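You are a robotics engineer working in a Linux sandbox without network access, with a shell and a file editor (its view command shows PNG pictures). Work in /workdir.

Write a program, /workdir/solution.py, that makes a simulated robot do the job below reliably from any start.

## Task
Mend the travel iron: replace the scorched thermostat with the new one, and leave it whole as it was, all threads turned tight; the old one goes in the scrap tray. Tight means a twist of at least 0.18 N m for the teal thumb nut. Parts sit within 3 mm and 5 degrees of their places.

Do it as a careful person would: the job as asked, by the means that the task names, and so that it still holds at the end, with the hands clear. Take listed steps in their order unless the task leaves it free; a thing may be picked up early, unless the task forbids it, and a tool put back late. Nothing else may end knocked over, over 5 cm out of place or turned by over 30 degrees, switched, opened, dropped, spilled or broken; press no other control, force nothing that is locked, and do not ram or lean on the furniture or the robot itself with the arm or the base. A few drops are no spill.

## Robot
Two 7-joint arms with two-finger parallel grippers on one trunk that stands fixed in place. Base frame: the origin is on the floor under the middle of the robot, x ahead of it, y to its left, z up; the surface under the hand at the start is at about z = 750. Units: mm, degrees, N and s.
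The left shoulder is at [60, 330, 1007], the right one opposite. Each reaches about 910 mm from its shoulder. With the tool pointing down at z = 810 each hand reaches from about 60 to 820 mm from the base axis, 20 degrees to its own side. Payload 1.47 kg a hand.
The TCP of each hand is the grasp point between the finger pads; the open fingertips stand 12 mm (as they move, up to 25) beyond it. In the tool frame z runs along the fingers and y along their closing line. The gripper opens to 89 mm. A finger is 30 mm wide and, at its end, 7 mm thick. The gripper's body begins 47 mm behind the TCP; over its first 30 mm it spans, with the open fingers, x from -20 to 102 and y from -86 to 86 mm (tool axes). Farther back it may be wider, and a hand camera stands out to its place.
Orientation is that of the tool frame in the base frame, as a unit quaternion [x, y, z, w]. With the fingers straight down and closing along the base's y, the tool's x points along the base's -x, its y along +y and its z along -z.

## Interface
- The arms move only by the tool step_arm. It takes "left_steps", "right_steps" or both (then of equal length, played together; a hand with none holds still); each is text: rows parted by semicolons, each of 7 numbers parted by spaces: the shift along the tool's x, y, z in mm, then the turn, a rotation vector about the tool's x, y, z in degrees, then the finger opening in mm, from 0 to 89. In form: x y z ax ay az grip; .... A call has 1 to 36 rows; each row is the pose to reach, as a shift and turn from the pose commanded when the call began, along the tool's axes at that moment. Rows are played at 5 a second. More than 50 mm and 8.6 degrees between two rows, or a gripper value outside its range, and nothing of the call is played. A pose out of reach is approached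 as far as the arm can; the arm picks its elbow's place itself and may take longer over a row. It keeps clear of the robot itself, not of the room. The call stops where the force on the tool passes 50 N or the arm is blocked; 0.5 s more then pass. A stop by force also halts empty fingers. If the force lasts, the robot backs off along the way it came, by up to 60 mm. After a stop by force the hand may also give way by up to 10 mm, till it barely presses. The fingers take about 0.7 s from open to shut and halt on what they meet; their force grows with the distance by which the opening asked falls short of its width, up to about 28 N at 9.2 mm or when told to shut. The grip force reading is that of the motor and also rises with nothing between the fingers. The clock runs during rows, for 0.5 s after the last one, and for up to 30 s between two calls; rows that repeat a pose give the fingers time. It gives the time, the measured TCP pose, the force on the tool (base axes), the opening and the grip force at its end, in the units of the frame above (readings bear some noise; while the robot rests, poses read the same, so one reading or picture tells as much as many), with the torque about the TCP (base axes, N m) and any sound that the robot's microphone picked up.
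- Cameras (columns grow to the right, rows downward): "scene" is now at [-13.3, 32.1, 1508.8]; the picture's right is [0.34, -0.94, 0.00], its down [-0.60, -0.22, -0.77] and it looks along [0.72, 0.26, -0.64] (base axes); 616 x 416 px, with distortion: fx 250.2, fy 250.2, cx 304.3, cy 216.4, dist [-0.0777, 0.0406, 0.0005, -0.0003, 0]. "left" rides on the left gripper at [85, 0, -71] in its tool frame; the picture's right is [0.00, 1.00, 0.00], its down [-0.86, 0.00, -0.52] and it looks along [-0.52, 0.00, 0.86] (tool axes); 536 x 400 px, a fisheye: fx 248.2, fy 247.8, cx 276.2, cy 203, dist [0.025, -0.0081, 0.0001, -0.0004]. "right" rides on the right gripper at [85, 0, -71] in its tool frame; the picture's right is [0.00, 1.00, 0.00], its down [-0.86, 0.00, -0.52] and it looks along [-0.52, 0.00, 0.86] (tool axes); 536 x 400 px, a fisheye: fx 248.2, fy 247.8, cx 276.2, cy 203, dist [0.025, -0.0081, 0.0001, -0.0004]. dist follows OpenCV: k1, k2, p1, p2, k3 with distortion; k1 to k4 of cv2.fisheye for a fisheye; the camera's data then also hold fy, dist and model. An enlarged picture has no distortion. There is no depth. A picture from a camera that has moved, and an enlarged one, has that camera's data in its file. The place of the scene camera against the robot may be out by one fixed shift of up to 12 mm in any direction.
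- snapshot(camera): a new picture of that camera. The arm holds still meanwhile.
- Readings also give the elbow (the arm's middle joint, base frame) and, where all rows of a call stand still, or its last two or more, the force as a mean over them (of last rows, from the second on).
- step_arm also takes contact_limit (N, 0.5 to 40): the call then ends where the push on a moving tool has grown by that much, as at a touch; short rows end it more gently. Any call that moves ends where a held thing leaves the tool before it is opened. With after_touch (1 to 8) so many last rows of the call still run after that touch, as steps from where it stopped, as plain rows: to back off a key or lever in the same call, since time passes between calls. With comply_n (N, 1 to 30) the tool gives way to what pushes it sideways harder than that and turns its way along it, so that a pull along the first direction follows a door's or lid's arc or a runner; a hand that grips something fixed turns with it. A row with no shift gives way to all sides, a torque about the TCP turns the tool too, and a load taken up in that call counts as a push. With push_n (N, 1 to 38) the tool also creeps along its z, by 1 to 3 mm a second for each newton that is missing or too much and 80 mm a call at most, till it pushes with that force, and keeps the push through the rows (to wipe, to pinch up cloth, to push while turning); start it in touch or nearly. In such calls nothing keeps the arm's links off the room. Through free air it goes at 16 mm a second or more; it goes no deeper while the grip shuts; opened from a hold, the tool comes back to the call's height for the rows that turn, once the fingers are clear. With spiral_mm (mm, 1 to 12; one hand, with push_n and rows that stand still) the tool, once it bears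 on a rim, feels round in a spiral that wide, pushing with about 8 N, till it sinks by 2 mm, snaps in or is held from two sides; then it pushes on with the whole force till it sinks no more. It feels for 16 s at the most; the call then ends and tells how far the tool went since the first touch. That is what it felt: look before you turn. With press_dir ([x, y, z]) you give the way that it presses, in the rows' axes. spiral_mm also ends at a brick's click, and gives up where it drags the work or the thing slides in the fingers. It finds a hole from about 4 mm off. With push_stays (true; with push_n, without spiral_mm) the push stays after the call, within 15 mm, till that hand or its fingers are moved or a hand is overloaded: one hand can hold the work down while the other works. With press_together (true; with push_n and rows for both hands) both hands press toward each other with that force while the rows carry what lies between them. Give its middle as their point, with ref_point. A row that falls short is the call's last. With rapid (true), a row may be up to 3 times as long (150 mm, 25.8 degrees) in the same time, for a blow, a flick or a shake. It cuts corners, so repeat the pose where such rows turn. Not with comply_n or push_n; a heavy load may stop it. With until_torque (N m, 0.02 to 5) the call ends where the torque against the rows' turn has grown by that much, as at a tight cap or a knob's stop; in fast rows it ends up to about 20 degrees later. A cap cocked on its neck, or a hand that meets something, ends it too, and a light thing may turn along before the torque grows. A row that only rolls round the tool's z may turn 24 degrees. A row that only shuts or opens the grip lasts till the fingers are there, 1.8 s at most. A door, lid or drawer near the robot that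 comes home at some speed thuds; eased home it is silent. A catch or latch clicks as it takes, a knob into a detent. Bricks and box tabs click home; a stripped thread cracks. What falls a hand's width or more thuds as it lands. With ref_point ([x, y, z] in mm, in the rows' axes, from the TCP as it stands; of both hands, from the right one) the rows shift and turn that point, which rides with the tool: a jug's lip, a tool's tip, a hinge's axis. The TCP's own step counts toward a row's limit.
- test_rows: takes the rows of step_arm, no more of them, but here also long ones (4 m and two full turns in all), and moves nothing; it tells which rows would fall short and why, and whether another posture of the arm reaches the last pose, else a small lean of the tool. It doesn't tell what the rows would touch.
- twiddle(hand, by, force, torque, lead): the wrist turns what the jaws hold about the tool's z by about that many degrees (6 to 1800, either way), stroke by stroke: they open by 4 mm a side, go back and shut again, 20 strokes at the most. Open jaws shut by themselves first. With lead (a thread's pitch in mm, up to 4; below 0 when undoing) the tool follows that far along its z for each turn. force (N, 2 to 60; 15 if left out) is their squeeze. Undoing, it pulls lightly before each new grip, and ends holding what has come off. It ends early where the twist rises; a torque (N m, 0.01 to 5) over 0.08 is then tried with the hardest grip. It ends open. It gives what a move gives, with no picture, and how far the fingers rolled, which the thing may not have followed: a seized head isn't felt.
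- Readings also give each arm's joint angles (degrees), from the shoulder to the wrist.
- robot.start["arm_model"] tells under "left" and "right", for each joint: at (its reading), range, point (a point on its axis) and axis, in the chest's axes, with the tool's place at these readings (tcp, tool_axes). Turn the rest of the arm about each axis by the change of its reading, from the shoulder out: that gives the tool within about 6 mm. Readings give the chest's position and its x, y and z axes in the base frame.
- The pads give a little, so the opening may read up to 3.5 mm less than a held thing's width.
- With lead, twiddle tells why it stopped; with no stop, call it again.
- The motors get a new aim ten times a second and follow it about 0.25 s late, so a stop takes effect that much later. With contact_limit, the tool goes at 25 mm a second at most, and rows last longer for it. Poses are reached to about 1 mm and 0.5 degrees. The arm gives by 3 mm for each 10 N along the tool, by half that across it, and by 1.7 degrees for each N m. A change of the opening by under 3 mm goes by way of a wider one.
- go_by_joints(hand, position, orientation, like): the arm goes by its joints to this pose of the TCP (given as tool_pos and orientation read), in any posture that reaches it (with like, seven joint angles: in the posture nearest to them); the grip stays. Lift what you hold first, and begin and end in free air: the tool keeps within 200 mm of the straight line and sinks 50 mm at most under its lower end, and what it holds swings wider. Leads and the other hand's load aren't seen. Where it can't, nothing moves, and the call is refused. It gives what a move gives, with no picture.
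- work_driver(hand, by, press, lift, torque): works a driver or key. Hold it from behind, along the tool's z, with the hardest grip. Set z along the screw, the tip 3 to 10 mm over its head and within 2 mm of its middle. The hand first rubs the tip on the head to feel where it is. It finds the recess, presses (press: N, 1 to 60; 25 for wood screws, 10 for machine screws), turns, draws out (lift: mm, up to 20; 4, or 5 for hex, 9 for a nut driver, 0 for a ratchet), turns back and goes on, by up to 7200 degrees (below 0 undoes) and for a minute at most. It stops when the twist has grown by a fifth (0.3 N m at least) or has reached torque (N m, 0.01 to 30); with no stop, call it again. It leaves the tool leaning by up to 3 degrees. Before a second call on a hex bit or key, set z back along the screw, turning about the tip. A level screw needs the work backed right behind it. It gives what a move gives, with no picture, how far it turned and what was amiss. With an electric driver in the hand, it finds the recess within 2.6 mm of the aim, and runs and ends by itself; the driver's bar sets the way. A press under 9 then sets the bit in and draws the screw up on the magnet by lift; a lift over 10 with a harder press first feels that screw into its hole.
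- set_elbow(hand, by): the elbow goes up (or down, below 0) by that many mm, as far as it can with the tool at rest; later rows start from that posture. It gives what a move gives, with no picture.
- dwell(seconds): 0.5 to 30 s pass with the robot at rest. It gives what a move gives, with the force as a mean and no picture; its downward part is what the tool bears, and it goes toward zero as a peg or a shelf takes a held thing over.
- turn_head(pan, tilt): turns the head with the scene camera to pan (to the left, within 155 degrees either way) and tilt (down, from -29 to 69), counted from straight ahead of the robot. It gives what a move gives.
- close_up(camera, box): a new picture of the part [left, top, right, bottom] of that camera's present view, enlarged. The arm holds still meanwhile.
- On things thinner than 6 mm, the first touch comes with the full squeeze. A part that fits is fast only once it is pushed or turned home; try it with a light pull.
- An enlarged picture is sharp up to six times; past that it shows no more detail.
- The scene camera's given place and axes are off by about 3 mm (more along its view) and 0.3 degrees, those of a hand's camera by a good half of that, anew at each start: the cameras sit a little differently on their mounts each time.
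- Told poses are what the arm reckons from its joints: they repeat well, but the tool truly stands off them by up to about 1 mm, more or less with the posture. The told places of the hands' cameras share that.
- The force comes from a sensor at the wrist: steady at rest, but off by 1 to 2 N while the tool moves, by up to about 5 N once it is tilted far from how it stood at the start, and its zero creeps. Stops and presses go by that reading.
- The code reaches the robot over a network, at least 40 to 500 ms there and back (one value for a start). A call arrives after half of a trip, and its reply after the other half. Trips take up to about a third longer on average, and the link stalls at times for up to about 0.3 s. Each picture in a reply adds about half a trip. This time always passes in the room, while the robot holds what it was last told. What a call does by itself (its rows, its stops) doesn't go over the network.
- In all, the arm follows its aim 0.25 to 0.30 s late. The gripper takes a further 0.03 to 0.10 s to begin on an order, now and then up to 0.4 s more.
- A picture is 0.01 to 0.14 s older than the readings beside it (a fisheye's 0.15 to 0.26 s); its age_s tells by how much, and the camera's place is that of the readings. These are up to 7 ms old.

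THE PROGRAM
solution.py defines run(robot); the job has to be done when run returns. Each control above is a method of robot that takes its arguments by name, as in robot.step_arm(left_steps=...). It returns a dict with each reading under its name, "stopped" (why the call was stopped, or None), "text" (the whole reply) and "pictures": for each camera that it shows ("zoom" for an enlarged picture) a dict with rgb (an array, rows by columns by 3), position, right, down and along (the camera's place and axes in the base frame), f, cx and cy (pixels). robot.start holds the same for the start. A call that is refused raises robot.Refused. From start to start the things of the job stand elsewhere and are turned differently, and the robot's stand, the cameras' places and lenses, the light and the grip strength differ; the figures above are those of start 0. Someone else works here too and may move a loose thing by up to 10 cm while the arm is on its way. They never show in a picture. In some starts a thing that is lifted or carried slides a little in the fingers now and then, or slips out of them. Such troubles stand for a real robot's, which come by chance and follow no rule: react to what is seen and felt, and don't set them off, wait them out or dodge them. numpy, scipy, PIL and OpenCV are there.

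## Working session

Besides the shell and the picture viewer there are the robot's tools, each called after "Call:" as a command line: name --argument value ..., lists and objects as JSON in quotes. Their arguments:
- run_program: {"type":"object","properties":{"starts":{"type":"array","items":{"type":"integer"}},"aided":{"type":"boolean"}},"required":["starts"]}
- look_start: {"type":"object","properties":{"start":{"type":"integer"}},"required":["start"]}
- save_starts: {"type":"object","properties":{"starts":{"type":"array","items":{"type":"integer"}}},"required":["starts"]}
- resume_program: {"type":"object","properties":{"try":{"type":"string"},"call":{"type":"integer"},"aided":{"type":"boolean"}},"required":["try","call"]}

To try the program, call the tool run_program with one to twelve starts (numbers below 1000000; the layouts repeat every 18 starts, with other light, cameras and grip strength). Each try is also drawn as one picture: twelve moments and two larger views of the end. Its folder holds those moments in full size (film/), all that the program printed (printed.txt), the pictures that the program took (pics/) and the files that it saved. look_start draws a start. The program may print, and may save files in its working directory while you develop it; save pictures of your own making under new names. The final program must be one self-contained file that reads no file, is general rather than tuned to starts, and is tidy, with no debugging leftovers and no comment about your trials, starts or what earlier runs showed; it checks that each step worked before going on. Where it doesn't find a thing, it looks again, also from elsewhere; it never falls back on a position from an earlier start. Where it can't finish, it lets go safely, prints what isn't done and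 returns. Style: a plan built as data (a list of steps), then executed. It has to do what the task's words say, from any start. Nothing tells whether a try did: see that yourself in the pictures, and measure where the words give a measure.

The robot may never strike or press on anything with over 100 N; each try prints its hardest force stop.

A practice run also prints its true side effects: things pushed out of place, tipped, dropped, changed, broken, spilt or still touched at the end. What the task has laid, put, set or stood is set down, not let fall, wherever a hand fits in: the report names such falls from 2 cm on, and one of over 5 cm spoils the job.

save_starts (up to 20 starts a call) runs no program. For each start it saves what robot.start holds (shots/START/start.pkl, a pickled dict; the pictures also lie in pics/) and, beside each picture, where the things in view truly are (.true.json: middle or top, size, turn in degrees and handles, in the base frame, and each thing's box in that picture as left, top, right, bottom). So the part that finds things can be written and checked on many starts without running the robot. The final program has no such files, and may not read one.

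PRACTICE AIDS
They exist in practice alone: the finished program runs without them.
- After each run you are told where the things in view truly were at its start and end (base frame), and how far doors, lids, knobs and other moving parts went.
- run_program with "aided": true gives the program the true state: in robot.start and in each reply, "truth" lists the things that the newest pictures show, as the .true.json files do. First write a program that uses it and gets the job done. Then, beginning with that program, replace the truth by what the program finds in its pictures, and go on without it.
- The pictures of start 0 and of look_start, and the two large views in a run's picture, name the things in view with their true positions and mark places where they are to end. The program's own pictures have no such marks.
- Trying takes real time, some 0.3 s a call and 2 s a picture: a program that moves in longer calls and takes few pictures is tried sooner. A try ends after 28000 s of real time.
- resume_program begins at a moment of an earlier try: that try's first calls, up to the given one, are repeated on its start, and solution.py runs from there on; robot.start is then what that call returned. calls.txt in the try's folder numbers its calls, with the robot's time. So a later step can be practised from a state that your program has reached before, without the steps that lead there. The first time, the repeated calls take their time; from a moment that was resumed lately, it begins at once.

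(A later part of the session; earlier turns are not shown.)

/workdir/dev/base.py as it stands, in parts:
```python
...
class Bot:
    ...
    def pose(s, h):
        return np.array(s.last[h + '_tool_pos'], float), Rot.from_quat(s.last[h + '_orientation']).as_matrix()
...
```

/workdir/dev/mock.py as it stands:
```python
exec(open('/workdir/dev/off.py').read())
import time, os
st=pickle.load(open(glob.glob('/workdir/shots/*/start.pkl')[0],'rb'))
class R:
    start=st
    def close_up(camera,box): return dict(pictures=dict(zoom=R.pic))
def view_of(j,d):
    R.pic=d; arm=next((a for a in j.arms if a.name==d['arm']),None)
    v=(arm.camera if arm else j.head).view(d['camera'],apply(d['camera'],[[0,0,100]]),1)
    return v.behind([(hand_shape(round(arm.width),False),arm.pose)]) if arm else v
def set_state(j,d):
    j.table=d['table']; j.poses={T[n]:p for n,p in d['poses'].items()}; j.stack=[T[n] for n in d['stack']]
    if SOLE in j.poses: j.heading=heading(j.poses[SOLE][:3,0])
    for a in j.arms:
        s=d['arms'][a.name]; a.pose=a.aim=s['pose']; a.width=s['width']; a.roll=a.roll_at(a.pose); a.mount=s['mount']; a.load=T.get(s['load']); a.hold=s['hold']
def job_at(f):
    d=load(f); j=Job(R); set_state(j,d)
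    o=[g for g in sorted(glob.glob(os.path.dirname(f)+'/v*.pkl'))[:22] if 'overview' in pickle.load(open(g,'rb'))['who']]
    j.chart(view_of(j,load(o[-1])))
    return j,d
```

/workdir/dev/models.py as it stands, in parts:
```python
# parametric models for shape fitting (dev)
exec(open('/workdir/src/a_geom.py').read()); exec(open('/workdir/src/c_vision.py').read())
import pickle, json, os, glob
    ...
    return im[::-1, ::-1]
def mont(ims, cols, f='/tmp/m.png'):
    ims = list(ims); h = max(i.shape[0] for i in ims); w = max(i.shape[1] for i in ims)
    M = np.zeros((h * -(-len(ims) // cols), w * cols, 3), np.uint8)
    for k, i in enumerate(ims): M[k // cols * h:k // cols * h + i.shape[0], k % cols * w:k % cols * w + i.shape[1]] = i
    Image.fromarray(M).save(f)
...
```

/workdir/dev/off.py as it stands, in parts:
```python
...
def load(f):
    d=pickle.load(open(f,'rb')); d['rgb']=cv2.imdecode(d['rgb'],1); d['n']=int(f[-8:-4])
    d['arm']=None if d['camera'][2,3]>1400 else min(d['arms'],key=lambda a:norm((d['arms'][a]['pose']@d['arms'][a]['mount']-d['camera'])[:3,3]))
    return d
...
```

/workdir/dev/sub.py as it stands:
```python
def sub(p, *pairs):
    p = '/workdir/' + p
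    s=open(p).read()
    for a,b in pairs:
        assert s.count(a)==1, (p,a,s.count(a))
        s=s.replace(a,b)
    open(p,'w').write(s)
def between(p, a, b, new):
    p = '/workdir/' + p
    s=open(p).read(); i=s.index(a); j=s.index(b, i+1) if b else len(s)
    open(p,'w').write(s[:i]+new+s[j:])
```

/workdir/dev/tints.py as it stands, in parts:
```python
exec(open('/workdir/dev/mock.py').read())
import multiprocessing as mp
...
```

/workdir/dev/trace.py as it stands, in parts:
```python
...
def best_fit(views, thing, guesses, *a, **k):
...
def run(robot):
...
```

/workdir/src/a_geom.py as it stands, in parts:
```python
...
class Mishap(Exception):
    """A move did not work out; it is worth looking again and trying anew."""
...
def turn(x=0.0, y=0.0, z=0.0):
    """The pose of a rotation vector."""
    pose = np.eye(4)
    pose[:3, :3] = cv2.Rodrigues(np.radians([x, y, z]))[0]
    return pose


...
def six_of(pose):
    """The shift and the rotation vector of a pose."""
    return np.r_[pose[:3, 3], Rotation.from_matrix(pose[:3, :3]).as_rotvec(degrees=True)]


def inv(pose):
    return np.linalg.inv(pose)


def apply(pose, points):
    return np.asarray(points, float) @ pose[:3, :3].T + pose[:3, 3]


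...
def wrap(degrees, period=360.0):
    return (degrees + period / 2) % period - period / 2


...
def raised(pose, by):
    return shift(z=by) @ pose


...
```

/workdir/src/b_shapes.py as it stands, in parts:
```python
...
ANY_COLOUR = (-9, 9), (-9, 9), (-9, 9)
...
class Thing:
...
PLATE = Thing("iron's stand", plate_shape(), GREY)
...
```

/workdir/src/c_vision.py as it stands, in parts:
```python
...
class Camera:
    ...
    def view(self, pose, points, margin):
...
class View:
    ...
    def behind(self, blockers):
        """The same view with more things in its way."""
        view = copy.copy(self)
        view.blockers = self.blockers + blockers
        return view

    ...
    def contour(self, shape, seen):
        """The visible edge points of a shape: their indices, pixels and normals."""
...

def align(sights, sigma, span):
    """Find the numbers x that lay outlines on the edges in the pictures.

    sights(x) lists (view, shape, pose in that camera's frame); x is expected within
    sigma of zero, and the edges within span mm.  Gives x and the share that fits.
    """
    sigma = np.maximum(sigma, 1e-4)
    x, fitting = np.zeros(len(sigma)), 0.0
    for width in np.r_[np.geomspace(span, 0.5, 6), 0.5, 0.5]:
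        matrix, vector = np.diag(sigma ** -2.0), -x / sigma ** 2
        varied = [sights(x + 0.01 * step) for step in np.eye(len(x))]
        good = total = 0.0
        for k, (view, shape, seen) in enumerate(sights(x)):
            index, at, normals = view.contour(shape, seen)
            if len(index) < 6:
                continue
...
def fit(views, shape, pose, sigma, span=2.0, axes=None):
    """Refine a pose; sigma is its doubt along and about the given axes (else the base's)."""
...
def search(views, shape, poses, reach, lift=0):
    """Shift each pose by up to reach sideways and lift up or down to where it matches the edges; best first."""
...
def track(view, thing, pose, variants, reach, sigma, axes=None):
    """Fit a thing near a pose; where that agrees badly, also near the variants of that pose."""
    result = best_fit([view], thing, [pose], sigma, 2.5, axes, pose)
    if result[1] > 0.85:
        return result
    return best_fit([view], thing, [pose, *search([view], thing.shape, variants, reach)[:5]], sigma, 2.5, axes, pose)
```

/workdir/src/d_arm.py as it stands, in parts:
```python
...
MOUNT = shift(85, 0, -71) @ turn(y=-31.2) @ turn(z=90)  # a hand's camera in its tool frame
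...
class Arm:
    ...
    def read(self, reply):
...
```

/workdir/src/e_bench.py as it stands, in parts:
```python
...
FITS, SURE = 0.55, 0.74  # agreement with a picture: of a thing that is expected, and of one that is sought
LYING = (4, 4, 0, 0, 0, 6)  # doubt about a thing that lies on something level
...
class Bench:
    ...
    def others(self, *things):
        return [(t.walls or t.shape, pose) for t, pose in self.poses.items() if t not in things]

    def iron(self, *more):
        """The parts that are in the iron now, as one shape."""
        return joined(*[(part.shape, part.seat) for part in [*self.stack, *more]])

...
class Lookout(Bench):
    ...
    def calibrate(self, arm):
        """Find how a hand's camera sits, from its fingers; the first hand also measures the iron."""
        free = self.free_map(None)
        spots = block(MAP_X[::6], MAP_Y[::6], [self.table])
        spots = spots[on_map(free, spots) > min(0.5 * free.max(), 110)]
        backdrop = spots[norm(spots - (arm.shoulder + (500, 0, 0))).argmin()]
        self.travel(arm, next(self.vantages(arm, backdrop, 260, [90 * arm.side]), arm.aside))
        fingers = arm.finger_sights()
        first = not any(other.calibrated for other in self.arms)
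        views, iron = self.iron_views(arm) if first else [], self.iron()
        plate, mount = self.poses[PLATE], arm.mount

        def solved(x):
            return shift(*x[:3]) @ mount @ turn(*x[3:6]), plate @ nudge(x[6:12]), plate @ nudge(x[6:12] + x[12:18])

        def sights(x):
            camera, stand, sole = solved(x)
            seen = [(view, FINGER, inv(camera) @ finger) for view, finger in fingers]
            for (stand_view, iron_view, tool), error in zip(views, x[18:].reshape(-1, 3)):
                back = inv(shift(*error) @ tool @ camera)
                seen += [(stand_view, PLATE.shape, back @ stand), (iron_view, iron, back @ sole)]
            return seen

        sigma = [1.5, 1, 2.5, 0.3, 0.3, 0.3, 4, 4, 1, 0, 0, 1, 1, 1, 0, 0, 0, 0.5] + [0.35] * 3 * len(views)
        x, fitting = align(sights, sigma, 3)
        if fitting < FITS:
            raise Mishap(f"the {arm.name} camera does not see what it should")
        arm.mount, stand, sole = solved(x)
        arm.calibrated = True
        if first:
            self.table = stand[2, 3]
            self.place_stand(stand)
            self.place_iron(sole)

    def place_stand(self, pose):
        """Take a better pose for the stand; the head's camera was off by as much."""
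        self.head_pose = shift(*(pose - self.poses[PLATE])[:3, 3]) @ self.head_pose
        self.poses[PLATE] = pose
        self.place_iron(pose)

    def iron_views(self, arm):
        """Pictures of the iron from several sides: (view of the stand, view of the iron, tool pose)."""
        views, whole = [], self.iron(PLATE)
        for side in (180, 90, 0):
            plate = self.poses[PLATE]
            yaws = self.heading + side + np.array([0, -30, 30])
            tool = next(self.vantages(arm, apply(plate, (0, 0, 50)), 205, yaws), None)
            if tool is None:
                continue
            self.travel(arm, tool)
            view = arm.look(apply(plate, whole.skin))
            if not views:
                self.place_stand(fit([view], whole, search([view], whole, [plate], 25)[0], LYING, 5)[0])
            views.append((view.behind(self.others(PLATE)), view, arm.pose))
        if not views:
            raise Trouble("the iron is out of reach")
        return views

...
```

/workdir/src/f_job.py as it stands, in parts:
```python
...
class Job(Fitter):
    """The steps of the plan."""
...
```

```bash
cd /workdir && cat dev/off.py; cat > dev/cal.py <<'EOF'
"""offline replay of find_iron + calibrate: python dev/cal.py 019 020"""
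exec(open('/workdir/dev/mock.py').read())
import sys, multiprocessing
_align=align
def one(run):
    global align
    ds=[load(f) for f in sorted(glob.glob(run+'/v*.pkl'))[:30]]
    fs=[d for d in ds if 'finger_sights' in d['who']][:3]; iv=[d for d in ds if 'iron_views' in d['who']]
    j=Job(R); set_state(j,fs[0]); j.head_pose=np.eye(4); arm=j.arms[0]; q=fs+iv
    def look(points,margin=3):
        d=q.pop(0); s=d['arms']['left']; arm.pose=arm.aim=s['pose']; arm.width=s['width']; d['camera']=arm.pose@arm.mount
        return view_of(j,d)
    def grip(o): arm.width=q[0]['arms']['left']['width']
    arm.look=look; arm.grip=grip; j.travel=lambda *a:None
    j.vantages=lambda *a: iter([np.eye(4)] if q else [])
    rec=[]
    def al(sights,sigma,span,*a):
        x,f=_align(sights,sigma,span,*a); rec[:]=[sights,x,f]; return x,f
    align=al; t=time.process_time()
    try: j.calibrate(arm)
    except Mishap as e: pass
    sights,x,f=rec
    per=[_align(lambda _:[s],[1e-4],0.5)[1] for s in sights(x)]
    p=six_of(j.poses[PLATE]); m=np.r_[(arm.mount-MOUNT)[:3,3],six_of(inv(MOUNT)@arm.mount)[3:]]
    return '%s q %.2f %s mount %s plate %+.1f %+.1f %.1f %+.2f err %.1f cpu %.0f'%(run[-11:].replace('start',''),f,' '.join('%02d'%min(99,100*v) for v in per),' '.join('%+.1f'%v for v in m[:3]),wrap(p[0]-543,50),wrap(p[1]-52,50),p[2],p[5]-90,abs(x[18:]).max(),time.process_time()-t)
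runs=[r for a in sys.argv[1:] for r in sorted(glob.glob('/workdir/runs/%s*'%a))]
cv2.setNumThreads(1)
with multiprocessing.Pool(4) as P: print('\n'.join(P.map(one,runs)))
EOF
nproc; OMP_NUM_THREADS=1 python dev/cal.py 019 020
```

```text
"""offline helpers: load recorded views"""
import sys,glob,pickle,cv2,numpy as np
exec(''.join(open(f).read() for f in sorted(glob.glob('/workdir/src/*.py'))))
np.set_printoptions(precision=2,suppress=True,linewidth=200)
T={t.name:t for t in [PLATE,TRAY,SOLE,OLD,NEW,SKIRT,WHEEL,TANK,HANDLE,NUT]}
def load(f):
    d=pickle.load(open(f,'rb')); d['rgb']=cv2.imdecode(d['rgb'],1); d['n']=int(f[-8:-4])
    d['arm']=None if d['camera'][2,3]>1400 else min(d['arms'],key=lambda a:norm((d['arms'][a]['pose']@d['arms'][a]['mount']-d['camera'])[:3,3]))
    return d
def hues(rgb):
    r,g,b=np.log(np.moveaxis(cv2.GaussianBlur(rgb.astype(np.float32),(0,0),.9),2,0)+4)
    return np.dstack([r-g,b-g,g])
2
019_18 q 0.88 84 93 86 89 65 72 81 89 95 89 83 91 mount -1.8 -1.8 +2.6 plate -0.1 -0.2 750.0 -0.11 err 0.3 cpu 1
019_19 q 0.89 87 86 92 89 79 77 87 91 95 86 82 92 mount +0.1 +1.0 +1.6 plate +0.2 -0.3 749.4 +0.00 err 0.2 cpu 1
019_20 q 0.89 81 84 87 89 72 74 81 89 99 91 82 93 mount +0.2 +0.7 -1.0 plate +0.1 -0.1 749.5 -0.10 err 0.3 cpu 1
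019_21 q 0.61 68 75 82 81 64 62 71 87 98 22 74 36 mount -1.9 +1.0 +1.2 plate -0.3 -0.0 749.2 +0.18 err 1.3 cpu 1
019_22 q 0.90 83 88 88 89 72 72 82 91 99 92 86 94 mount +0.4 +0.3 -1.7 plate -0.2 -0.2 749.0 -0.04 err 0.3 cpu 1
019_23 q 0.92 89 91 91 92 77 78 87 94 99 90 85 94 mount +0.6 +0.9 +0.0 plate -0.1 -0.2 749.1 -0.02 err 0.4 cpu 1
019_24 q 0.69 83 84 90 90 78 78 76 86 94 87 53 12 mount +0.0 -1.1 +0.7 plate +0.4 -0.9 749.3 -0.19 err 1.5 cpu 1
019_25 q 0.80 82 86 89 89 73 73 80 89 74 88 66 77 mount +2.6 +0.4 -3.8 plate +1.1 -0.8 750.6 +0.06 err 1.1 cpu 1
019_26 q 0.87 89 91 92 90 77 78 73 88 94 86 82 92 mount +1.6 -0.2 +0.4 plate +0.2 +0.2 748.9 +0.15 err 0.3 cpu 1
019_27 q 0.90 72 78 84 83 66 65 93 92 98 91 81 94 mount -2.1 -0.2 +0.2 plate -0.1 +1.2 748.9 +0.15 err 0.4 cpu 1
019_28 q 0.90 84 88 90 93 76 76 82 91 98 90 84 92 mount -0.7 +0.2 +0.8 plate -0.0 +0.2 749.3 +0.00 err 0.2 cpu 1
019_29 q 0.85 81 85 89 90 73 73 89 94 95 91 61 82 mount +2.2 +1.0 -4.2 plate -0.4 -0.5 750.3 +0.09 err 0.7 cpu 1
020_30 q 0.88 89 88 93 90 79 76 78 89 95 88 84 92 mount -0.5 +0.1 +2.0 plate +0.4 -0.0 749.3 -0.03 err 0.2 cpu 1
020_31 q 0.92 86 83 90 89 75 74 96 94 99 92 83 94 mount -0.6 +1.5 +1.2 plate -1.0 +0.3 749.4 -0.03 err 0.2 cpu 1
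020_32 q 0.92 87 92 94 93 79 80 85 94 99 91 86 94 mount +0.8 +0.2 +1.2 plate -0.4 -0.2 749.1 -0.10 err 0.4 cpu 1
020_33 q 0.90 88 86 92 90 78 76 89 90 96 88 84 92 mount +0.7 +0.3 -0.0 plate +0.9 +0.5 749.7 -0.22 err 0.4 cpu 1
020_34 q 0.89 85 87 90 90 75 76 80 91 99 90 82 94 mount +0.6 +0.7 +0.1 plate -1.2 -0.5 749.2 -0.04 err 0.2 cpu 1
020_35 q 0.91 86 85 91 90 78 75 87 92 98 90 87 93 mount -1.0 -1.4 +1.0 plate +0.3 +0.0 749.3 -0.11 err 0.4 cpu 1
020_44 q 0.90 82 80 88 89 74 73 85 91 99 90 84 94 mount -0.8 +0.6 -1.6 plate -0.8 -1.4 749.2 -0.14 err 0.4 cpu 1
020_45 q 0.88 83 83 91 91 78 75 82 90 92 89 78 93 mount -0.7 -0.7 +1.6 plate -0.0 +0.4 749.5 -0.04 err 0.2 cpu 1
020_46 q 0.90 84 90 91 89 77 73 83 90 98 90 86 94 mount +0.5 +1.0 +0.1 plate +0.1 +0.1 749.5 -0.04 err 0.5 cpu 1
020_49 q 0.91 82 89 89 88 72 73 96 86 98 91 85 94 mount +1.0 -0.4 -1.9 plate +0.1 -0.2 749.1 -0.00 err 0.3 cpu 1
020_50 q 0.89 82 83 89 88 77 75 79 94 92 90 79 93 mount -0.6 -1.3 -0.2 plate +0.5 +0.2 749.3 +0.18 err 0.3 cpu 1
020_51 q 0.67 90 89 93 91 78 78 80 87 47 55 50 52 mount +3.8 +0.9 -1.6 plate +0.8 -5.4 751.2 -0.05 err 3.0 cpu 1<string>:897: RuntimeWarning: overflow encountered in multiply
<string>:897: RuntimeWarning: overflow encountered in multiply
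<string>:897: RuntimeWarning: overflow encountered in multiply
<string>:897: RuntimeWarning: overflow encountered in multiply
```

```bash
cd /workdir && cat > /tmp/c2.py <<'EOF'
import warnings; warnings.simplefilter('ignore')
src=open('/workdir/dev/cal.py').read().split("runs=[")[0].replace("    return '%s q","    globals().update(S=sights(x),IV=iv,X=x,J=j)\n    return '%s q")
exec(src)
ims=[]
for r in sys.argv[1:]:
    print(one('/workdir/runs/'+r)); print(X.round(1))
    for k,d in enumerate(IV):
        im=d['rgb'].copy()
        for v,sh,seen in S[6+2*k:8+2*k]:
            for p in v.contour(sh,seen)[1]: cv2.circle(im,tuple(p.round().astype(int)),1,(255,0,0),-1)
        ims.append(cv2.resize(im[...,::-1],(640,480)))
        whole=J.iron(PLATE); v=S[7+2*k][0]; v.camera=d['arms']['left']['pose']@J.arms[0].mount
        p,q=fit([v],whole,search([v],whole,[J.poses[PLATE]],25)[0],LYING,5); print(six_of(p),q,d.get('age_s'), six_of(d['arms']['left']['pose'])[:3])
cv2.imwrite('/tmp/m.png',np.vstack([np.hstack(ims[k:k+3]) for k in range(0,len(ims),3)]))
EOF
python /tmp/c2.py 019_start21 019_start24 020_start51
```

```text
019_21 q 0.61 68 75 82 81 64 62 71 87 98 22 74 36 mount -1.9 +1.0 +1.2 plate -0.3 -0.0 749.2 +0.18 err 1.3 cpu 2
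[-1.9  1.   1.2 -0.3  0.3 -0.  -2.6 -1.7 -0.8 -0.   0.   0.2  0.8  0.9  0.  -0.   0.  -0.1 -1.   0.7 -0.2  0.8  0.6  0.2  0.2 -1.3  0.1]
[642.93 151.42 749.19  -0.    -0.    90.14] 0.8179202856572781 0.24 [644.5 127.7 927. ]
[642.46 151.71 749.19  -0.     0.    90.22] 0.8779724439022332 0.232 [609.4 154.8 927.1]
[642.67 153.03 749.19   0.     0.    90.2 ] 0.8002940030419449 0.233 [641.4 186.7 927.1]
019_24 q 0.69 83 84 90 90 78 78 76 86 94 87 53 12 mount +0.0 -1.1 +0.7 plate +0.4 -0.9 749.3 -0.19 err 1.5 cpu 2
[ 0.  -1.1  0.7  0.  -0.3  0.1  0.3  1.5 -0.7 -0.  -0.  -0.2  0.1 -0.2  0.  -0.   0.   0.   0.5  0.3 -0.1  1.   0.1  0.1 -1.5 -0.3  0.1]
[643.03 100.86 749.33  -0.     0.    89.79] 0.8365441409613448 0.194 [649.4  68.4 926.9]
[642.46 101.13 749.33  -0.    -0.    89.85] 0.9029385332686363 0.191 [613.  100.7 926.3]
[642.93 101.52 749.33  -0.    -0.    89.76] 0.8522386989274792 0.208 [644.7 132.6 927. ]
020_51 q 0.67 90 89 93 91 78 78 80 87 47 55 50 52 mount +3.8 +0.9 -1.6 plate +0.8 -5.4 751.2 -0.05 err 3.0 cpu 2
[ 3.8  0.9 -1.6 -0.2  0.1 -0.1  0.1 -1.6  1.2 -0.   0.   0.   1.1  0.6 -0.  -0.   0.   0.1  0.2 -3.   1.3 -0.3  0.5 -1.6  0.1  2.4  0.1]
[543.13  50.5  751.22  -0.    -0.    90.1 ] 0.702965392469248 0.247 [550.2  26.6 927.3]
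[542.2   51.74 751.22  -0.     0.    90.15] 0.5715063793417645 0.22 [510.6  46.4 927.3]
[543.13  54.14 751.22  -0.    -0.    90.09] 0.6838777775273953 0.22 [542.2  78.8 926.9]
```

View /tmp/m.png

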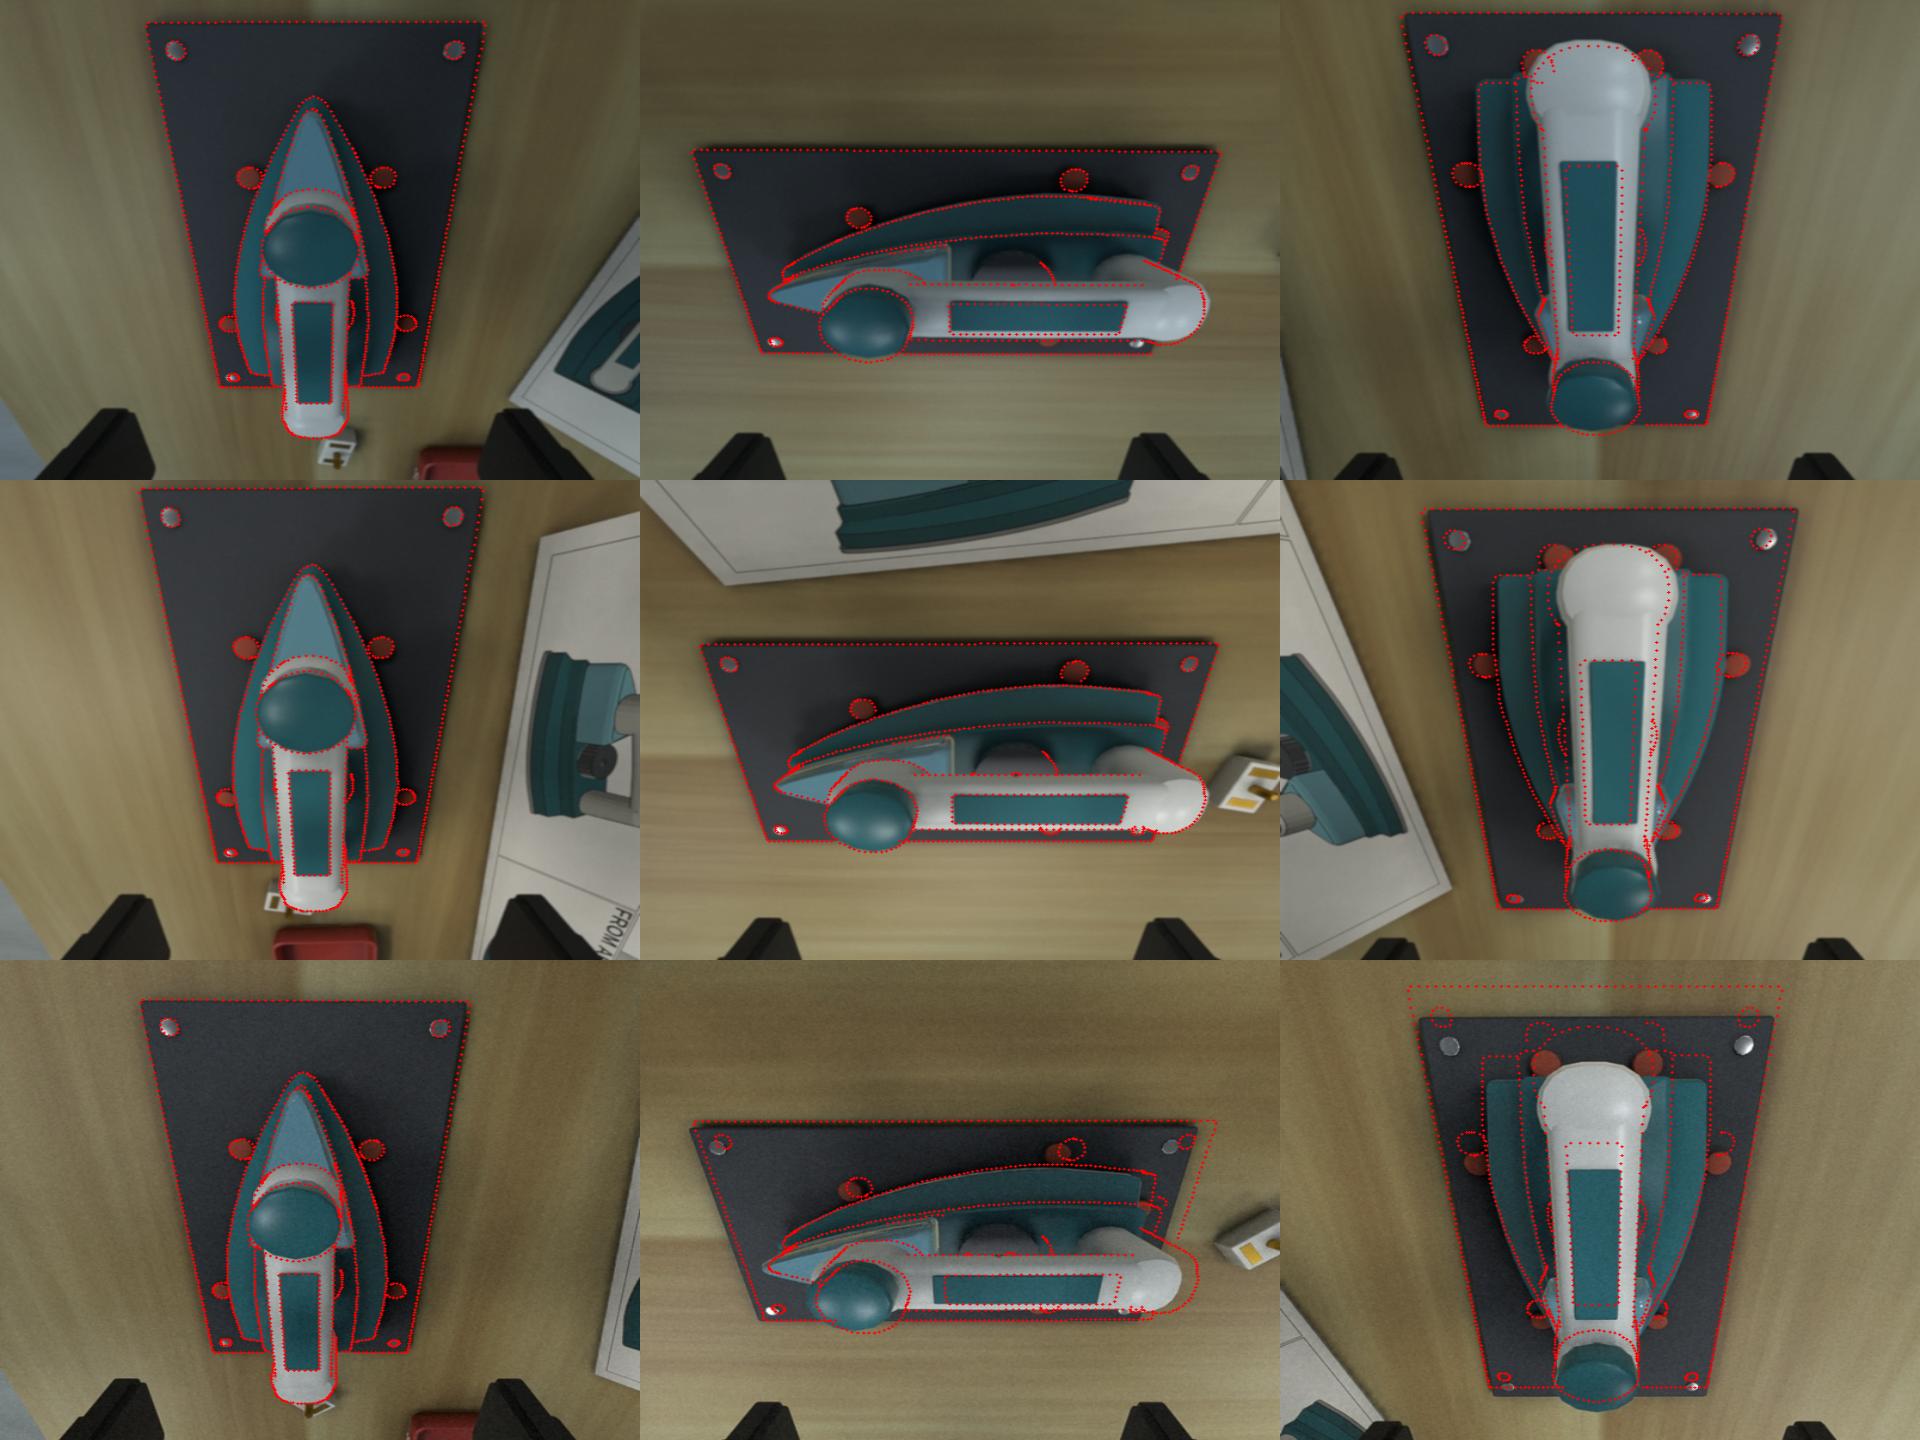

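```bash
cd /workdir && cat > /tmp/e.py <<'EOF'
exec(open('/workdir/dev/sub.py').read())
sub('src/c_vision.py',
('def align(sights, sigma, span):','def align(sights, sigma, span, guess=0.0):'),
('''    sigma of zero, and the edges within span mm.  Gives x and the share that fits.''','''    sigma of zero, and the edges within span mm of the guess.  Gives x and the share that fits.'''),
('x, fitting = np.zeros(len(sigma)), 0.0','x, fitting = np.zeros(len(sigma)) + guess, 0.0'))
sub('src/e_bench.py',
('''            for (stand_view, iron_view, tool), error in zip(views, x[18:].reshape(-1, 3)):
''','''            for (stand_view, iron_view, tool, _), error in zip(views, x[18:].reshape(-1, 3)):
'''),
('''        x, fitting = align(sights, sigma, 3)
''','''        guess = np.concatenate([np.zeros(18)] + [(plate - found)[:3, 3] for *_, found in views])
        x, fitting = align(sights, sigma, 3, guess)
'''),
('''(view of the stand, view of the iron, tool pose)."""''','''(view of the stand, view of the iron, tool pose, pose seen)."""'''),
('''            if not views:
                self.place_stand(fit([view], whole, search([view], whole, [plate], 25)[0], LYING, 5)[0])
            views.append((view.behind(self.others(PLATE)), view, arm.pose))
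''','''            found, _ = fit([view], whole, search([view], whole, [plate], 25)[0], (4, 4, 4, 0, 0, 6), 5)
            views.append((view.behind([(self.iron(), found)]), view, arm.pose, found))
            self.place_stand(found)
'''))
EOF
python /tmp/e.py; sed -i 's/^import sys, multiprocessing/import sys, multiprocessing, warnings; warnings.simplefilter("ignore")/' dev/cal.py; OMP_NUM_THREADS=1 python dev/cal.py 013 019 020
```

```text
/013_1 q 0.78 87 90 89 91 79 78 38 61 92 89 84 94 mount +0.3 +1.4 +1.7 plate +0.4 -1.1 750.3 -0.11 err 1.5 cpu 2
013_10 q 0.91 81 81 91 89 73 71 81 92 99 92 88 93 mount +1.6 +0.7 -3.2 plate -0.2 -0.4 749.0 -0.01 err 0.5 cpu 1
013_11 q 0.89 88 83 92 91 78 76 82 89 96 87 83 94 mount +0.5 +0.7 +0.8 plate -0.3 -1.8 749.0 -0.20 err 0.2 cpu 1
013_12 q 0.87 78 81 86 87 72 72 79 91 91 88 81 91 mount -1.1 -1.5 -0.4 plate +0.2 +0.5 748.9 -0.04 err 0.3 cpu 2
013_13 q 0.89 83 93 86 83 71 70 81 92 99 88 83 92 mount -1.6 -1.1 +2.3 plate +0.8 +0.1 750.2 -0.06 err 0.4 cpu 1
013_14 q 0.91 81 85 86 87 73 70 86 92 99 91 86 94 mount -1.1 +0.2 -1.5 plate +0.6 -0.5 750.0 -0.05 err 0.3 cpu 1
013_15 q 0.91 88 86 95 90 76 76 87 92 95 88 88 93 mount -0.3 +0.4 +1.0 plate +0.0 +0.6 750.0 +0.07 err 0.7 cpu 2
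013_16 q 0.89 81 86 90 92 77 76 81 91 99 87 82 92 mount -0.8 +0.5 +0.4 plate -0.7 -0.3 749.3 -0.05 err 0.4 cpu 1
/013_2 q 0.87 88 87 90 90 78 77 79 88 90 87 80 91 mount +0.4 -1.2 -0.6 plate +0.1 -0.7 749.0 -0.10 err 0.3 cpu 2
/013_4 q 0.87 91 96 91 94 79 80 73 89 95 85 80 90 mount +0.4 -1.3 +2.5 plate -0.0 -0.2 749.5 -0.15 err 0.3 cpu 2
/013_7 q 0.88 88 87 92 91 81 77 78 91 99 87 81 91 mount +1.3 +1.6 +0.7 plate +0.3 -0.1 749.6 -0.05 err 0.2 cpu 1
/013_8 q 0.92 90 90 92 90 78 76 93 90 98 88 93 96 mount +0.5 +0.4 +1.5 plate -0.4 +0.6 749.3 -0.02 err 0.4 cpu 2
019_18 q 0.88 84 91 86 89 65 71 82 90 95 89 85 90 mount -1.8 -1.8 +2.6 plate -0.1 -0.2 750.1 -0.10 err 0.3 cpu 1
019_19 q 0.89 87 86 92 89 79 77 87 91 95 86 83 93 mount +0.1 +1.0 +1.5 plate +0.2 -0.3 749.4 -0.00 err 0.2 cpu 1
019_20 q 0.89 81 84 87 89 72 73 82 89 99 91 82 93 mount +0.2 +0.7 -1.0 plate +0.1 -0.1 749.4 -0.10 err 0.3 cpu 1
019_21 q 0.86 68 75 79 81 62 62 77 89 97 83 80 92 mount -2.4 +1.6 +1.1 plate -0.3 +0.2 748.8 -0.02 err 0.3 cpu 1
019_22 q 0.91 83 88 88 87 72 72 83 91 99 91 86 94 mount +0.4 +0.3 -1.7 plate -0.2 -0.2 748.9 -0.05 err 0.3 cpu 1
019_23 q 0.92 89 91 91 92 77 78 87 94 99 90 86 94 mount +0.6 +0.9 +0.0 plate -0.1 -0.2 749.1 -0.02 err 0.4 cpu 1
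019_24 q 0.87 83 86 90 90 78 78 77 88 92 87 78 92 mount -0.1 -1.5 +0.6 plate -0.1 -0.9 749.4 -0.06 err 0.3 cpu 1
019_25 q 0.88 81 86 89 89 72 73 79 91 98 88 80 91 mount +2.5 +0.6 -4.0 plate +0.7 +0.2 749.5 +0.00 err 0.3 cpu 1
019_26 q 0.87 89 91 92 90 77 78 73 88 94 86 83 92 mount +1.6 -0.2 +0.4 plate +0.2 +0.2 748.9 +0.15 err 0.3 cpu 1
019_27 q 0.90 74 78 84 83 66 65 93 92 98 91 82 94 mount -2.1 -0.2 +0.2 plate -0.1 +1.2 748.8 +0.15 err 0.4 cpu 1
019_28 q 0.90 84 88 90 93 76 76 82 91 98 90 85 92 mount -0.7 +0.2 +0.8 plate +0.0 +0.2 749.3 +0.00 err 0.2 cpu 1
019_29 q 0.92 82 85 89 90 74 72 89 93 99 91 91 94 mount +2.3 +1.2 -4.3 plate -0.6 +0.1 749.6 -0.04 err 0.5 cpu 2
020_30 q 0.88 89 88 93 90 79 76 78 89 95 88 84 92 mount -0.5 +0.1 +2.0 plate +0.4 -0.0 749.4 -0.03 err 0.2 cpu 1
020_31 q 0.93 86 83 90 89 75 74 96 94 99 92 85 94 mount -0.6 +1.5 +1.2 plate -1.0 +0.3 749.5 -0.03 err 0.2 cpu 2
020_32 q 0.92 87 92 94 93 79 80 86 94 99 91 87 94 mount +0.8 +0.2 +1.2 plate -0.4 -0.2 749.1 -0.10 err 0.4 cpu 1
020_33 q 0.90 88 86 92 90 78 76 88 90 96 88 85 92 mount +0.7 +0.3 -0.0 plate +0.9 +0.5 749.7 -0.23 err 0.4 cpu 1
020_34 q 0.90 85 87 90 90 75 76 79 91 99 90 84 94 mount +0.6 +0.8 +0.1 plate -1.2 -0.5 749.2 -0.06 err 0.3 cpu 1
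020_35 q 0.91 86 85 91 90 78 75 86 92 98 90 88 93 mount -1.0 -1.4 +1.0 plate +0.3 +0.0 749.3 -0.11 err 0.4 cpu 1
020_44 q 0.90 82 79 88 88 76 73 86 91 99 90 83 94 mount -0.8 +0.6 -1.5 plate -0.8 -1.4 749.1 -0.15 err 0.4 cpu 1
020_45 q 0.88 86 83 91 91 78 75 82 90 92 89 80 93 mount -0.7 -0.7 +1.6 plate -0.0 +0.4 749.6 -0.04 err 0.2 cpu 1
020_46 q 0.90 84 90 91 89 77 73 83 90 98 90 86 94 mount +0.5 +1.0 +0.1 plate +0.1 +0.1 749.4 -0.04 err 0.5 cpu 1
020_49 q 0.91 82 89 88 88 72 73 96 86 98 92 86 94 mount +1.0 -0.3 -1.9 plate +0.1 -0.2 749.0 -0.01 err 0.3 cpu 1
020_50 q 0.89 82 83 89 88 77 75 80 94 92 90 79 93 mount -0.6 -1.3 -0.2 plate +0.5 +0.2 749.2 +0.18 err 0.3 cpu 1
020_51 q 0.90 89 90 93 90 78 78 88 90 96 90 86 91 mount +3.4 +1.2 -2.6 plate +0.2 +0.0 749.5 -0.03 err 0.3 cpu 1
```

```bash
cd /workdir && cat > /tmp/c3.py <<'EOF'
import warnings; warnings.simplefilter('ignore')
src=open('/workdir/dev/cal.py').read().split("runs=[")[0].replace("x,f=_align(sights,sigma,span,*a);","x,f=_align(sights,sigma,span,*a); print(x.round(1),round(f,2),a and a[0][18:]);")
exec(src)
for r in sys.argv[1:]: print(one('/workdir/runs/'+r))
EOF
python /tmp/c3.py 013_start1 015_start1 018_start1
```

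```text
[ 0.1  2.2  4.7  0.  -0.   0.6] 0.5 ()
[ 0.2 -1.  -3.1  0.  -0.   0.5] 0.93 ()
[ 1.9  4.7 -0.4 -0.  -0.  -0.1] 0.89 ()
[ 0.3  1.4  1.7 -0.1  0.   0.1 -0.8  1.5 -0.9 -0.  -0.  -0.  -0.2  0.2  0.  -0.  -0.  -0.  -0.3  1.5 -1.   0.3 -0.5  0.5 -0.  -1.   0.6] 0.78 [ 2.08  3.7  -3.52  1.89 -1.32 -0.38  0.    0.    0.  ]
/013_1 q 0.78 87 90 89 91 79 78 38 61 92 89 84 94 mount +0.3 +1.4 +1.7 plate +0.4 -1.1 750.3 -0.11 err 1.5 cpu 3
[ 1.4  2.   1.4  0.  -0.  -0.2] 0.88 ()
[ 1.4  1.   0.2  0.  -0.  -0. ] 0.93 ()
[ 1.9  4.2 -0.2 -0.  -0.   0.1] 0.9 ()
[ 0.3  1.4  1.8 -0.1  0.1  0.1  0.1  1.9 -1.6 -0.  -0.  -0.1 -0.   0.   0.  -0.  -0.  -0.1  0.1  0.3  0.1  0.2 -0.1  0.  -0.3 -0.3  0.1] 0.9 [ 3.39 -0.86 -0.04  1.95 -1.86 -0.2   0.    0.    0.  ]
/015_1 q 0.90 87 87 92 92 78 78 87 88 96 91 86 94 mount +0.3 +1.4 +1.8 plate +0.0 -0.6 749.8 -0.02 err 0.3 cpu 2
[ 4.1  0.9  1.3 -0.  -0.   1.1] 0.9 ()
[ 1.5  1.3  0.2  0.  -0.  -0. ] 0.92 ()
[ 2.2 -1.6 -0.4 -0.  -0.  -0. ] 0.88 ()
[ 0.   1.2  1.6 -0.   0.1  0.1 -0.4  1.9 -1.4 -0.   0.   0.   0.1  0.1  0.  -0.  -0.  -0.1  0.2  0.3  0.1  0.1 -0.  -0.1 -0.3 -0.3  0.2] 0.9 [ 3.75 -0.33 -0.2   2.2  -1.59 -0.44  0.    0.    0.  ]
/018_1 q 0.90 87 84 91 92 79 78 85 90 96 88 84 94 mount +0.0 +1.2 +1.6 plate +0.2 -1.0 749.8 +0.00 err 0.3 cpu 3
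```

```bash
cd /workdir && cat > /tmp/e.py <<'EOF'
exec(open('/workdir/dev/sub.py').read())
sub('src/e_bench.py',
('views, whole = [], self.iron(PLATE)','views, whole = [], Thing("iron", self.iron(PLATE), ANY_COLOUR)'),
('apply(plate, whole.skin))','apply(plate, whole.shape.skin))'),
('''            found, _ = fit([view], whole, search([view], whole, [plate], 25)[0], (4, 4, 4, 0, 0, 6), 5)
''','''            variants = [plate @ turn(z=yaw) for yaw in range(-4, 5)]
            found, agreement = track(view, whole, plate, variants, 25, (4, 4, 2, 0, 0, 2))
            if agreement < FITS:
                raise Mishap("the iron is not where it seemed to be")
'''))
EOF
python /tmp/e.py; OMP_NUM_THREADS=1 python dev/cal.py 013 015 016 017 018 019 020 > /tmp/cal.out; wc -l /tmp/cal.out; sort -k3 /tmp/cal.out | head -4; awk '{print $(NF-2)}' /tmp/cal.out | sort | uniq -c
grep -n "MISHAP" runs/020_start30/log.txt runs/020_start32/log.txt | cut -c1-130
```

```text
0 /tmp/cal.out
runs/020_start30/log.txt:74:[57 263] MISHAP ('the left arm stopped on its way: stopped in row 1 (left hand): the held thing left t
runs/020_start30/log.txt:492:[342 718] MISHAP ('the new thermostat sticks 5 mm over its seat',)
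runs/020_start30/log.txt:618:[436 870] MISHAP ('the left arm stopped on its way: stopped in row 11 (left hand): the held thing lef
runs/020_start30/log.txt:770:[547 1042] MISHAP ('the left arm stopped on its way: stopped in row 12 (left hand): the held thing le
runs/020_start32/log.txt:161:[120 362] MISHAP ('the water tank slipped out of the fingers',)
runs/020_start32/log.txt:416:[302 653] MISHAP ('the fingers met something at the skirt',)
runs/020_start32/log.txt:570:[416 834] MISHAP ('the left arm stopped on its way: stopped in row 7 (left hand): the held thing leftmultiprocessing.pool.RemoteTraceback: 
"""
Traceback (most recent call last):
  File "/workdir/dev/cal.py", line 25, in one
    return '%s q %.2f %s mount %s plate %+.1f %+.1f %.1f %+.2f err %.1f cpu %.0f'%(run[-11:].replace('start',''),f,' '.join('%02d'%min(99,100*v) for v in per),' '.join('%+.1f'%v for v in m[:3]),wrap(p[0]-543,50),wrap(p[1]-52,50),p[2],p[5]-90,abs(x[18:]).max(),time.process_time()-t)
                                                                                                                                                                                                                                                  ~~~~~~~~~~~~~~~^^
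ValueError: zero-size array to reduction operation maximum which has no identity
"""

The above exception was the direct cause of the following exception:

Traceback (most recent call last):
  File "/workdir/dev/cal.py", line 28, in <module>
    with multiprocessing.Pool(4) as P: print('\n'.join(P.map(one,runs)))
                                                       ~~~~~^^^^^^^^^^
ValueError: zero-size array to reduction operation maximum which has no identity
```

```bash
cd /workdir && sed -i 's/    except Mishap as e: pass/    except Mishap as e: return "%s q 0 %s" % (run[-11:], e)/' dev/cal.py; OMP_NUM_THREADS=1 python dev/cal.py 013 015 016 017 018 019 020 > /tmp/cal.out; wc -l /tmp/cal.out; sort -k3 /tmp/cal.out | head -6; awk '{print $(NF-2)}' /tmp/cal.out | sort | uniq -c
```

```text
54 /tmp/cal.out
/013_start1 q 0 the iron is not where it seemed to be
/013_start4 q 0 the iron is not where it seemed to be
/018_start1 q 0 the iron is not where it seemed to be
019_start29 q 0 the iron is not where it seemed to be
019_21 q 0.86 68 75 79 81 62 62 78 89 97 83 80 92 mount -2.4 +1.6 +1.1 plate -0.3 +0.2 748.8 -0.02 err 0.3 cpu 3
013_12 q 0.87 78 81 86 87 72 72 79 91 91 88 81 91 mount -1.1 -1.5 -0.4 plate +0.2 +0.5 748.9 -0.04 err 0.3 cpu 1
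     11 0.2
     21 0.3
     13 0.4
      3 0.5
      1 0.6
      1 0.7
      4 seemed
```

```bash
cd /workdir && cat > /tmp/e.py <<'EOF'
exec(open('/workdir/dev/sub.py').read())
sub('src/e_bench.py',
('''            variants = [plate @ turn(z=yaw) for yaw in range(-4, 5)]
            found, agreement = track(view, whole, plate, variants, 25, (4, 4, 2, 0, 0, 2))
''','''            variants = [raised(plate, by) @ turn(z=yaw) for by in (0, -5, 5) for yaw in (0, -1.5, 1.5, -3, 3)]
            guesses = search([view], whole.shape, variants, 25)[:3]
            found, agreement = best_fit([view], whole, guesses, (4, 4, 4, 0, 0, 2), 4)
'''))
EOF
python /tmp/e.py; OMP_NUM_THREADS=1 python dev/cal.py 013 015 016 017 018 019 020 > /tmp/cal.out; wc -l /tmp/cal.out; sort -k3 /tmp/cal.out | head -4; awk '{print $(NF-2)}' /tmp/cal.out | sort | uniq -c; python /tmp/c3.py 013_start1 013_start4 019_start29 | cut -c1-60
```

```text
54 /tmp/cal.out
/013_start1 q 0 the iron is not where it seemed to be
019_21 q 0.86 68 75 79 81 62 62 78 89 97 83 80 92 mount -2.4 +1.6 +1.1 plate -0.3 +0.2 748.8 -0.02 err 0.3 cpu 2
013_12 q 0.87 78 81 86 87 72 72 79 91 91 88 81 91 mount -1.1 -1.5 -0.4 plate +0.2 +0.5 748.9 -0.04 err 0.3 cpu 2
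015_12 q 0.87 78 82 86 87 74 72 77 91 91 88 81 93 mount -1.0 -1.5 -0.3 plate +0.0 +0.4 748.9 -0.02 err 0.2 cpu 3
      9 0.2
     25 0.3
     13 0.4
      4 0.5
      1 0.6
      1 0.7
      1 seemed
[ 0.1  1.5  4.7  0.  -0.   0.6] 0.5 ()
[-1.1  1.7  1.  -0.  -0.  -0.3] 0.49 ()
[-0.3  2.1  1.6 -0.   0.  -0.4] 0.32 ()
/013_start1 q 0 the iron is not where it seemed to be
[-0.3 -3.1 -2.8 -0.  -0.   1.2] 0.81 ()
[-0.3 -2.7 -2.3 -0.  -0.   2.6] 0.72 ()
[-0.2  2.8 -2.9 -0.  -0.  -0.3] 0.82 ()
[ 3.3 -0.9 -0.5 -0.  -0.   0. ] 0.91 ()
[ 3.3 -0.9  4.5 -0.  -0.   0. ] 0.9 ()
[ 3.2 -0.9  4.5 -0.  -0.   1.5] 0.9 ()
[-0.6  2.6  0.2  0.   0.  -0. ] 0.85 ()
[-0.6 -3.5  5.2  0.   0.  -0. ] 0.85 ()
[-0.7 -3.5  0.2  0.   0.   1.5] 0.85 ()
[ 0.4 -1.3  2.5  0.  -0.  -0.2 -0.9 -1.6 -2.3 -0.  -0.   0.2
/013_4 q 0.87 91 96 91 94 79 80 72 89 95 85 80 90 mount +0.4
[ 2.7 -1.4 -8.2 -0.  -0.   0.1] 0.7 ()
[ 2.1 -0.4 -6.3  0.  -0.  -0.6] 0.48 ()
[ 1.3 -0.1 -1.9  0.  -0.   0.8] 0.41 ()
[-0.6  1.9 -2.9 -0.  -0.  -0.2] 0.6 ()
[-2.   3.6 -6.4  0.   0.   1.2] 0.94 ()
[-1.9  3.6 -1.3  0.   0.  -0.3] 0.94 ()
[-2.2  2.3 -0.   0.   0.   0.1] 0.9 ()
[-2.1  2.3 -0.   0.   0.  -1.4] 0.9 ()
[-2.2 -3.8  5.   0.   0.   0.1] 0.91 ()
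[ 2.3  1.2 -4.3  0.1 -0.1  0.  -3.2  1.   4.1  0.  -0.  -0.1
019_29 q 0.92 82 85 89 90 74 72 89 93 99 90 91 94 mount +2.3
```

```bash
cd /workdir && cat > /tmp/c4.py <<'EOF'
exec(open('/workdir/dev/mock.py').read())
ds=[load(f) for f in sorted(glob.glob('/workdir/runs/013_start1/v*.pkl'))[:30]]
d=[d for d in ds if 'iron_views' in d['who']][0]
j=Job(R); set_state(j,d); v=view_of(j,d); w=j.iron(PLATE); plate=j.poses[PLATE]; print(six_of(plate), six_of(d['arms']['left']['pose']))
ims=[]
for g in search([v],w,[raised(plate, by) @ turn(z=yaw) for by in (0, -5, 5) for yaw in (0, -1.5, 1.5, -3, 3)],25)[:8]:
    out=[]
    for sig,span in (((4,4,4,0,0,2),4),((4,4,4,0,0,2),8),((4,4,0,0,0,2),4)):
        p,q=fit([v],w,g,sig,span); out.append((six_of(p)[[0,1,2,5]].round(1).tolist(),round(float(q),2)))
    print(six_of(g)[[0,1,2,5]],out)
EOF
python /tmp/c4.py
```

```text
[748.75 207.86 750.    -0.     0.    88.88] [732.3  180.5  926.9  156.72  88.53   0.  ]
[742.71 195.78 750.    88.88] [([742.8, 197.3, 754.7, 89.4], 0.5), ([741.7, 202.0, 751.5, 90.0], 0.89), ([742.1, 197.0, 750.0, 88.9], 0.4)]
[742.71 195.78 750.    90.38] [([741.6, 197.5, 751.0, 90.1], 0.49), ([741.6, 202.0, 751.3, 90.1], 0.89), ([741.3, 198.0, 750.0, 90.0], 0.53)]
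[742.71 195.78 745.    91.88] [([742.4, 197.9, 746.6, 91.5], 0.32), ([741.6, 201.8, 751.1, 90.1], 0.81), ([742.1, 197.2, 745.0, 91.4], 0.32)]
[742.71 195.78 750.    91.88] [([741.4, 198.2, 750.6, 90.1], 0.51), ([741.6, 202.0, 751.3, 90.1], 0.89), ([741.3, 198.2, 750.0, 90.0], 0.53)]
[742.71 195.78 745.    88.88] [([742.5, 198.0, 747.9, 88.6], 0.39), ([741.7, 202.0, 751.5, 90.0], 0.89), ([742.5, 196.9, 745.0, 88.5], 0.34)]
[742.71 195.78 755.    88.88] [([743.1, 196.8, 755.8, 89.7], 0.51), ([742.8, 200.8, 755.4, 89.7], 0.61), ([743.0, 196.8, 755.0, 89.6], 0.51)]
[742.71 195.78 745.    90.38] [([741.8, 198.4, 747.0, 90.1], 0.38), ([741.6, 201.9, 751.2, 90.1], 0.85), ([742.2, 197.6, 745.0, 90.1], 0.38)]
[742.71 195.78 755.    90.38] [([743.2, 196.6, 756.0, 89.7], 0.51), ([742.9, 200.0, 755.3, 89.7], 0.53), ([743.0, 196.7, 755.0, 89.6], 0.51)]
```

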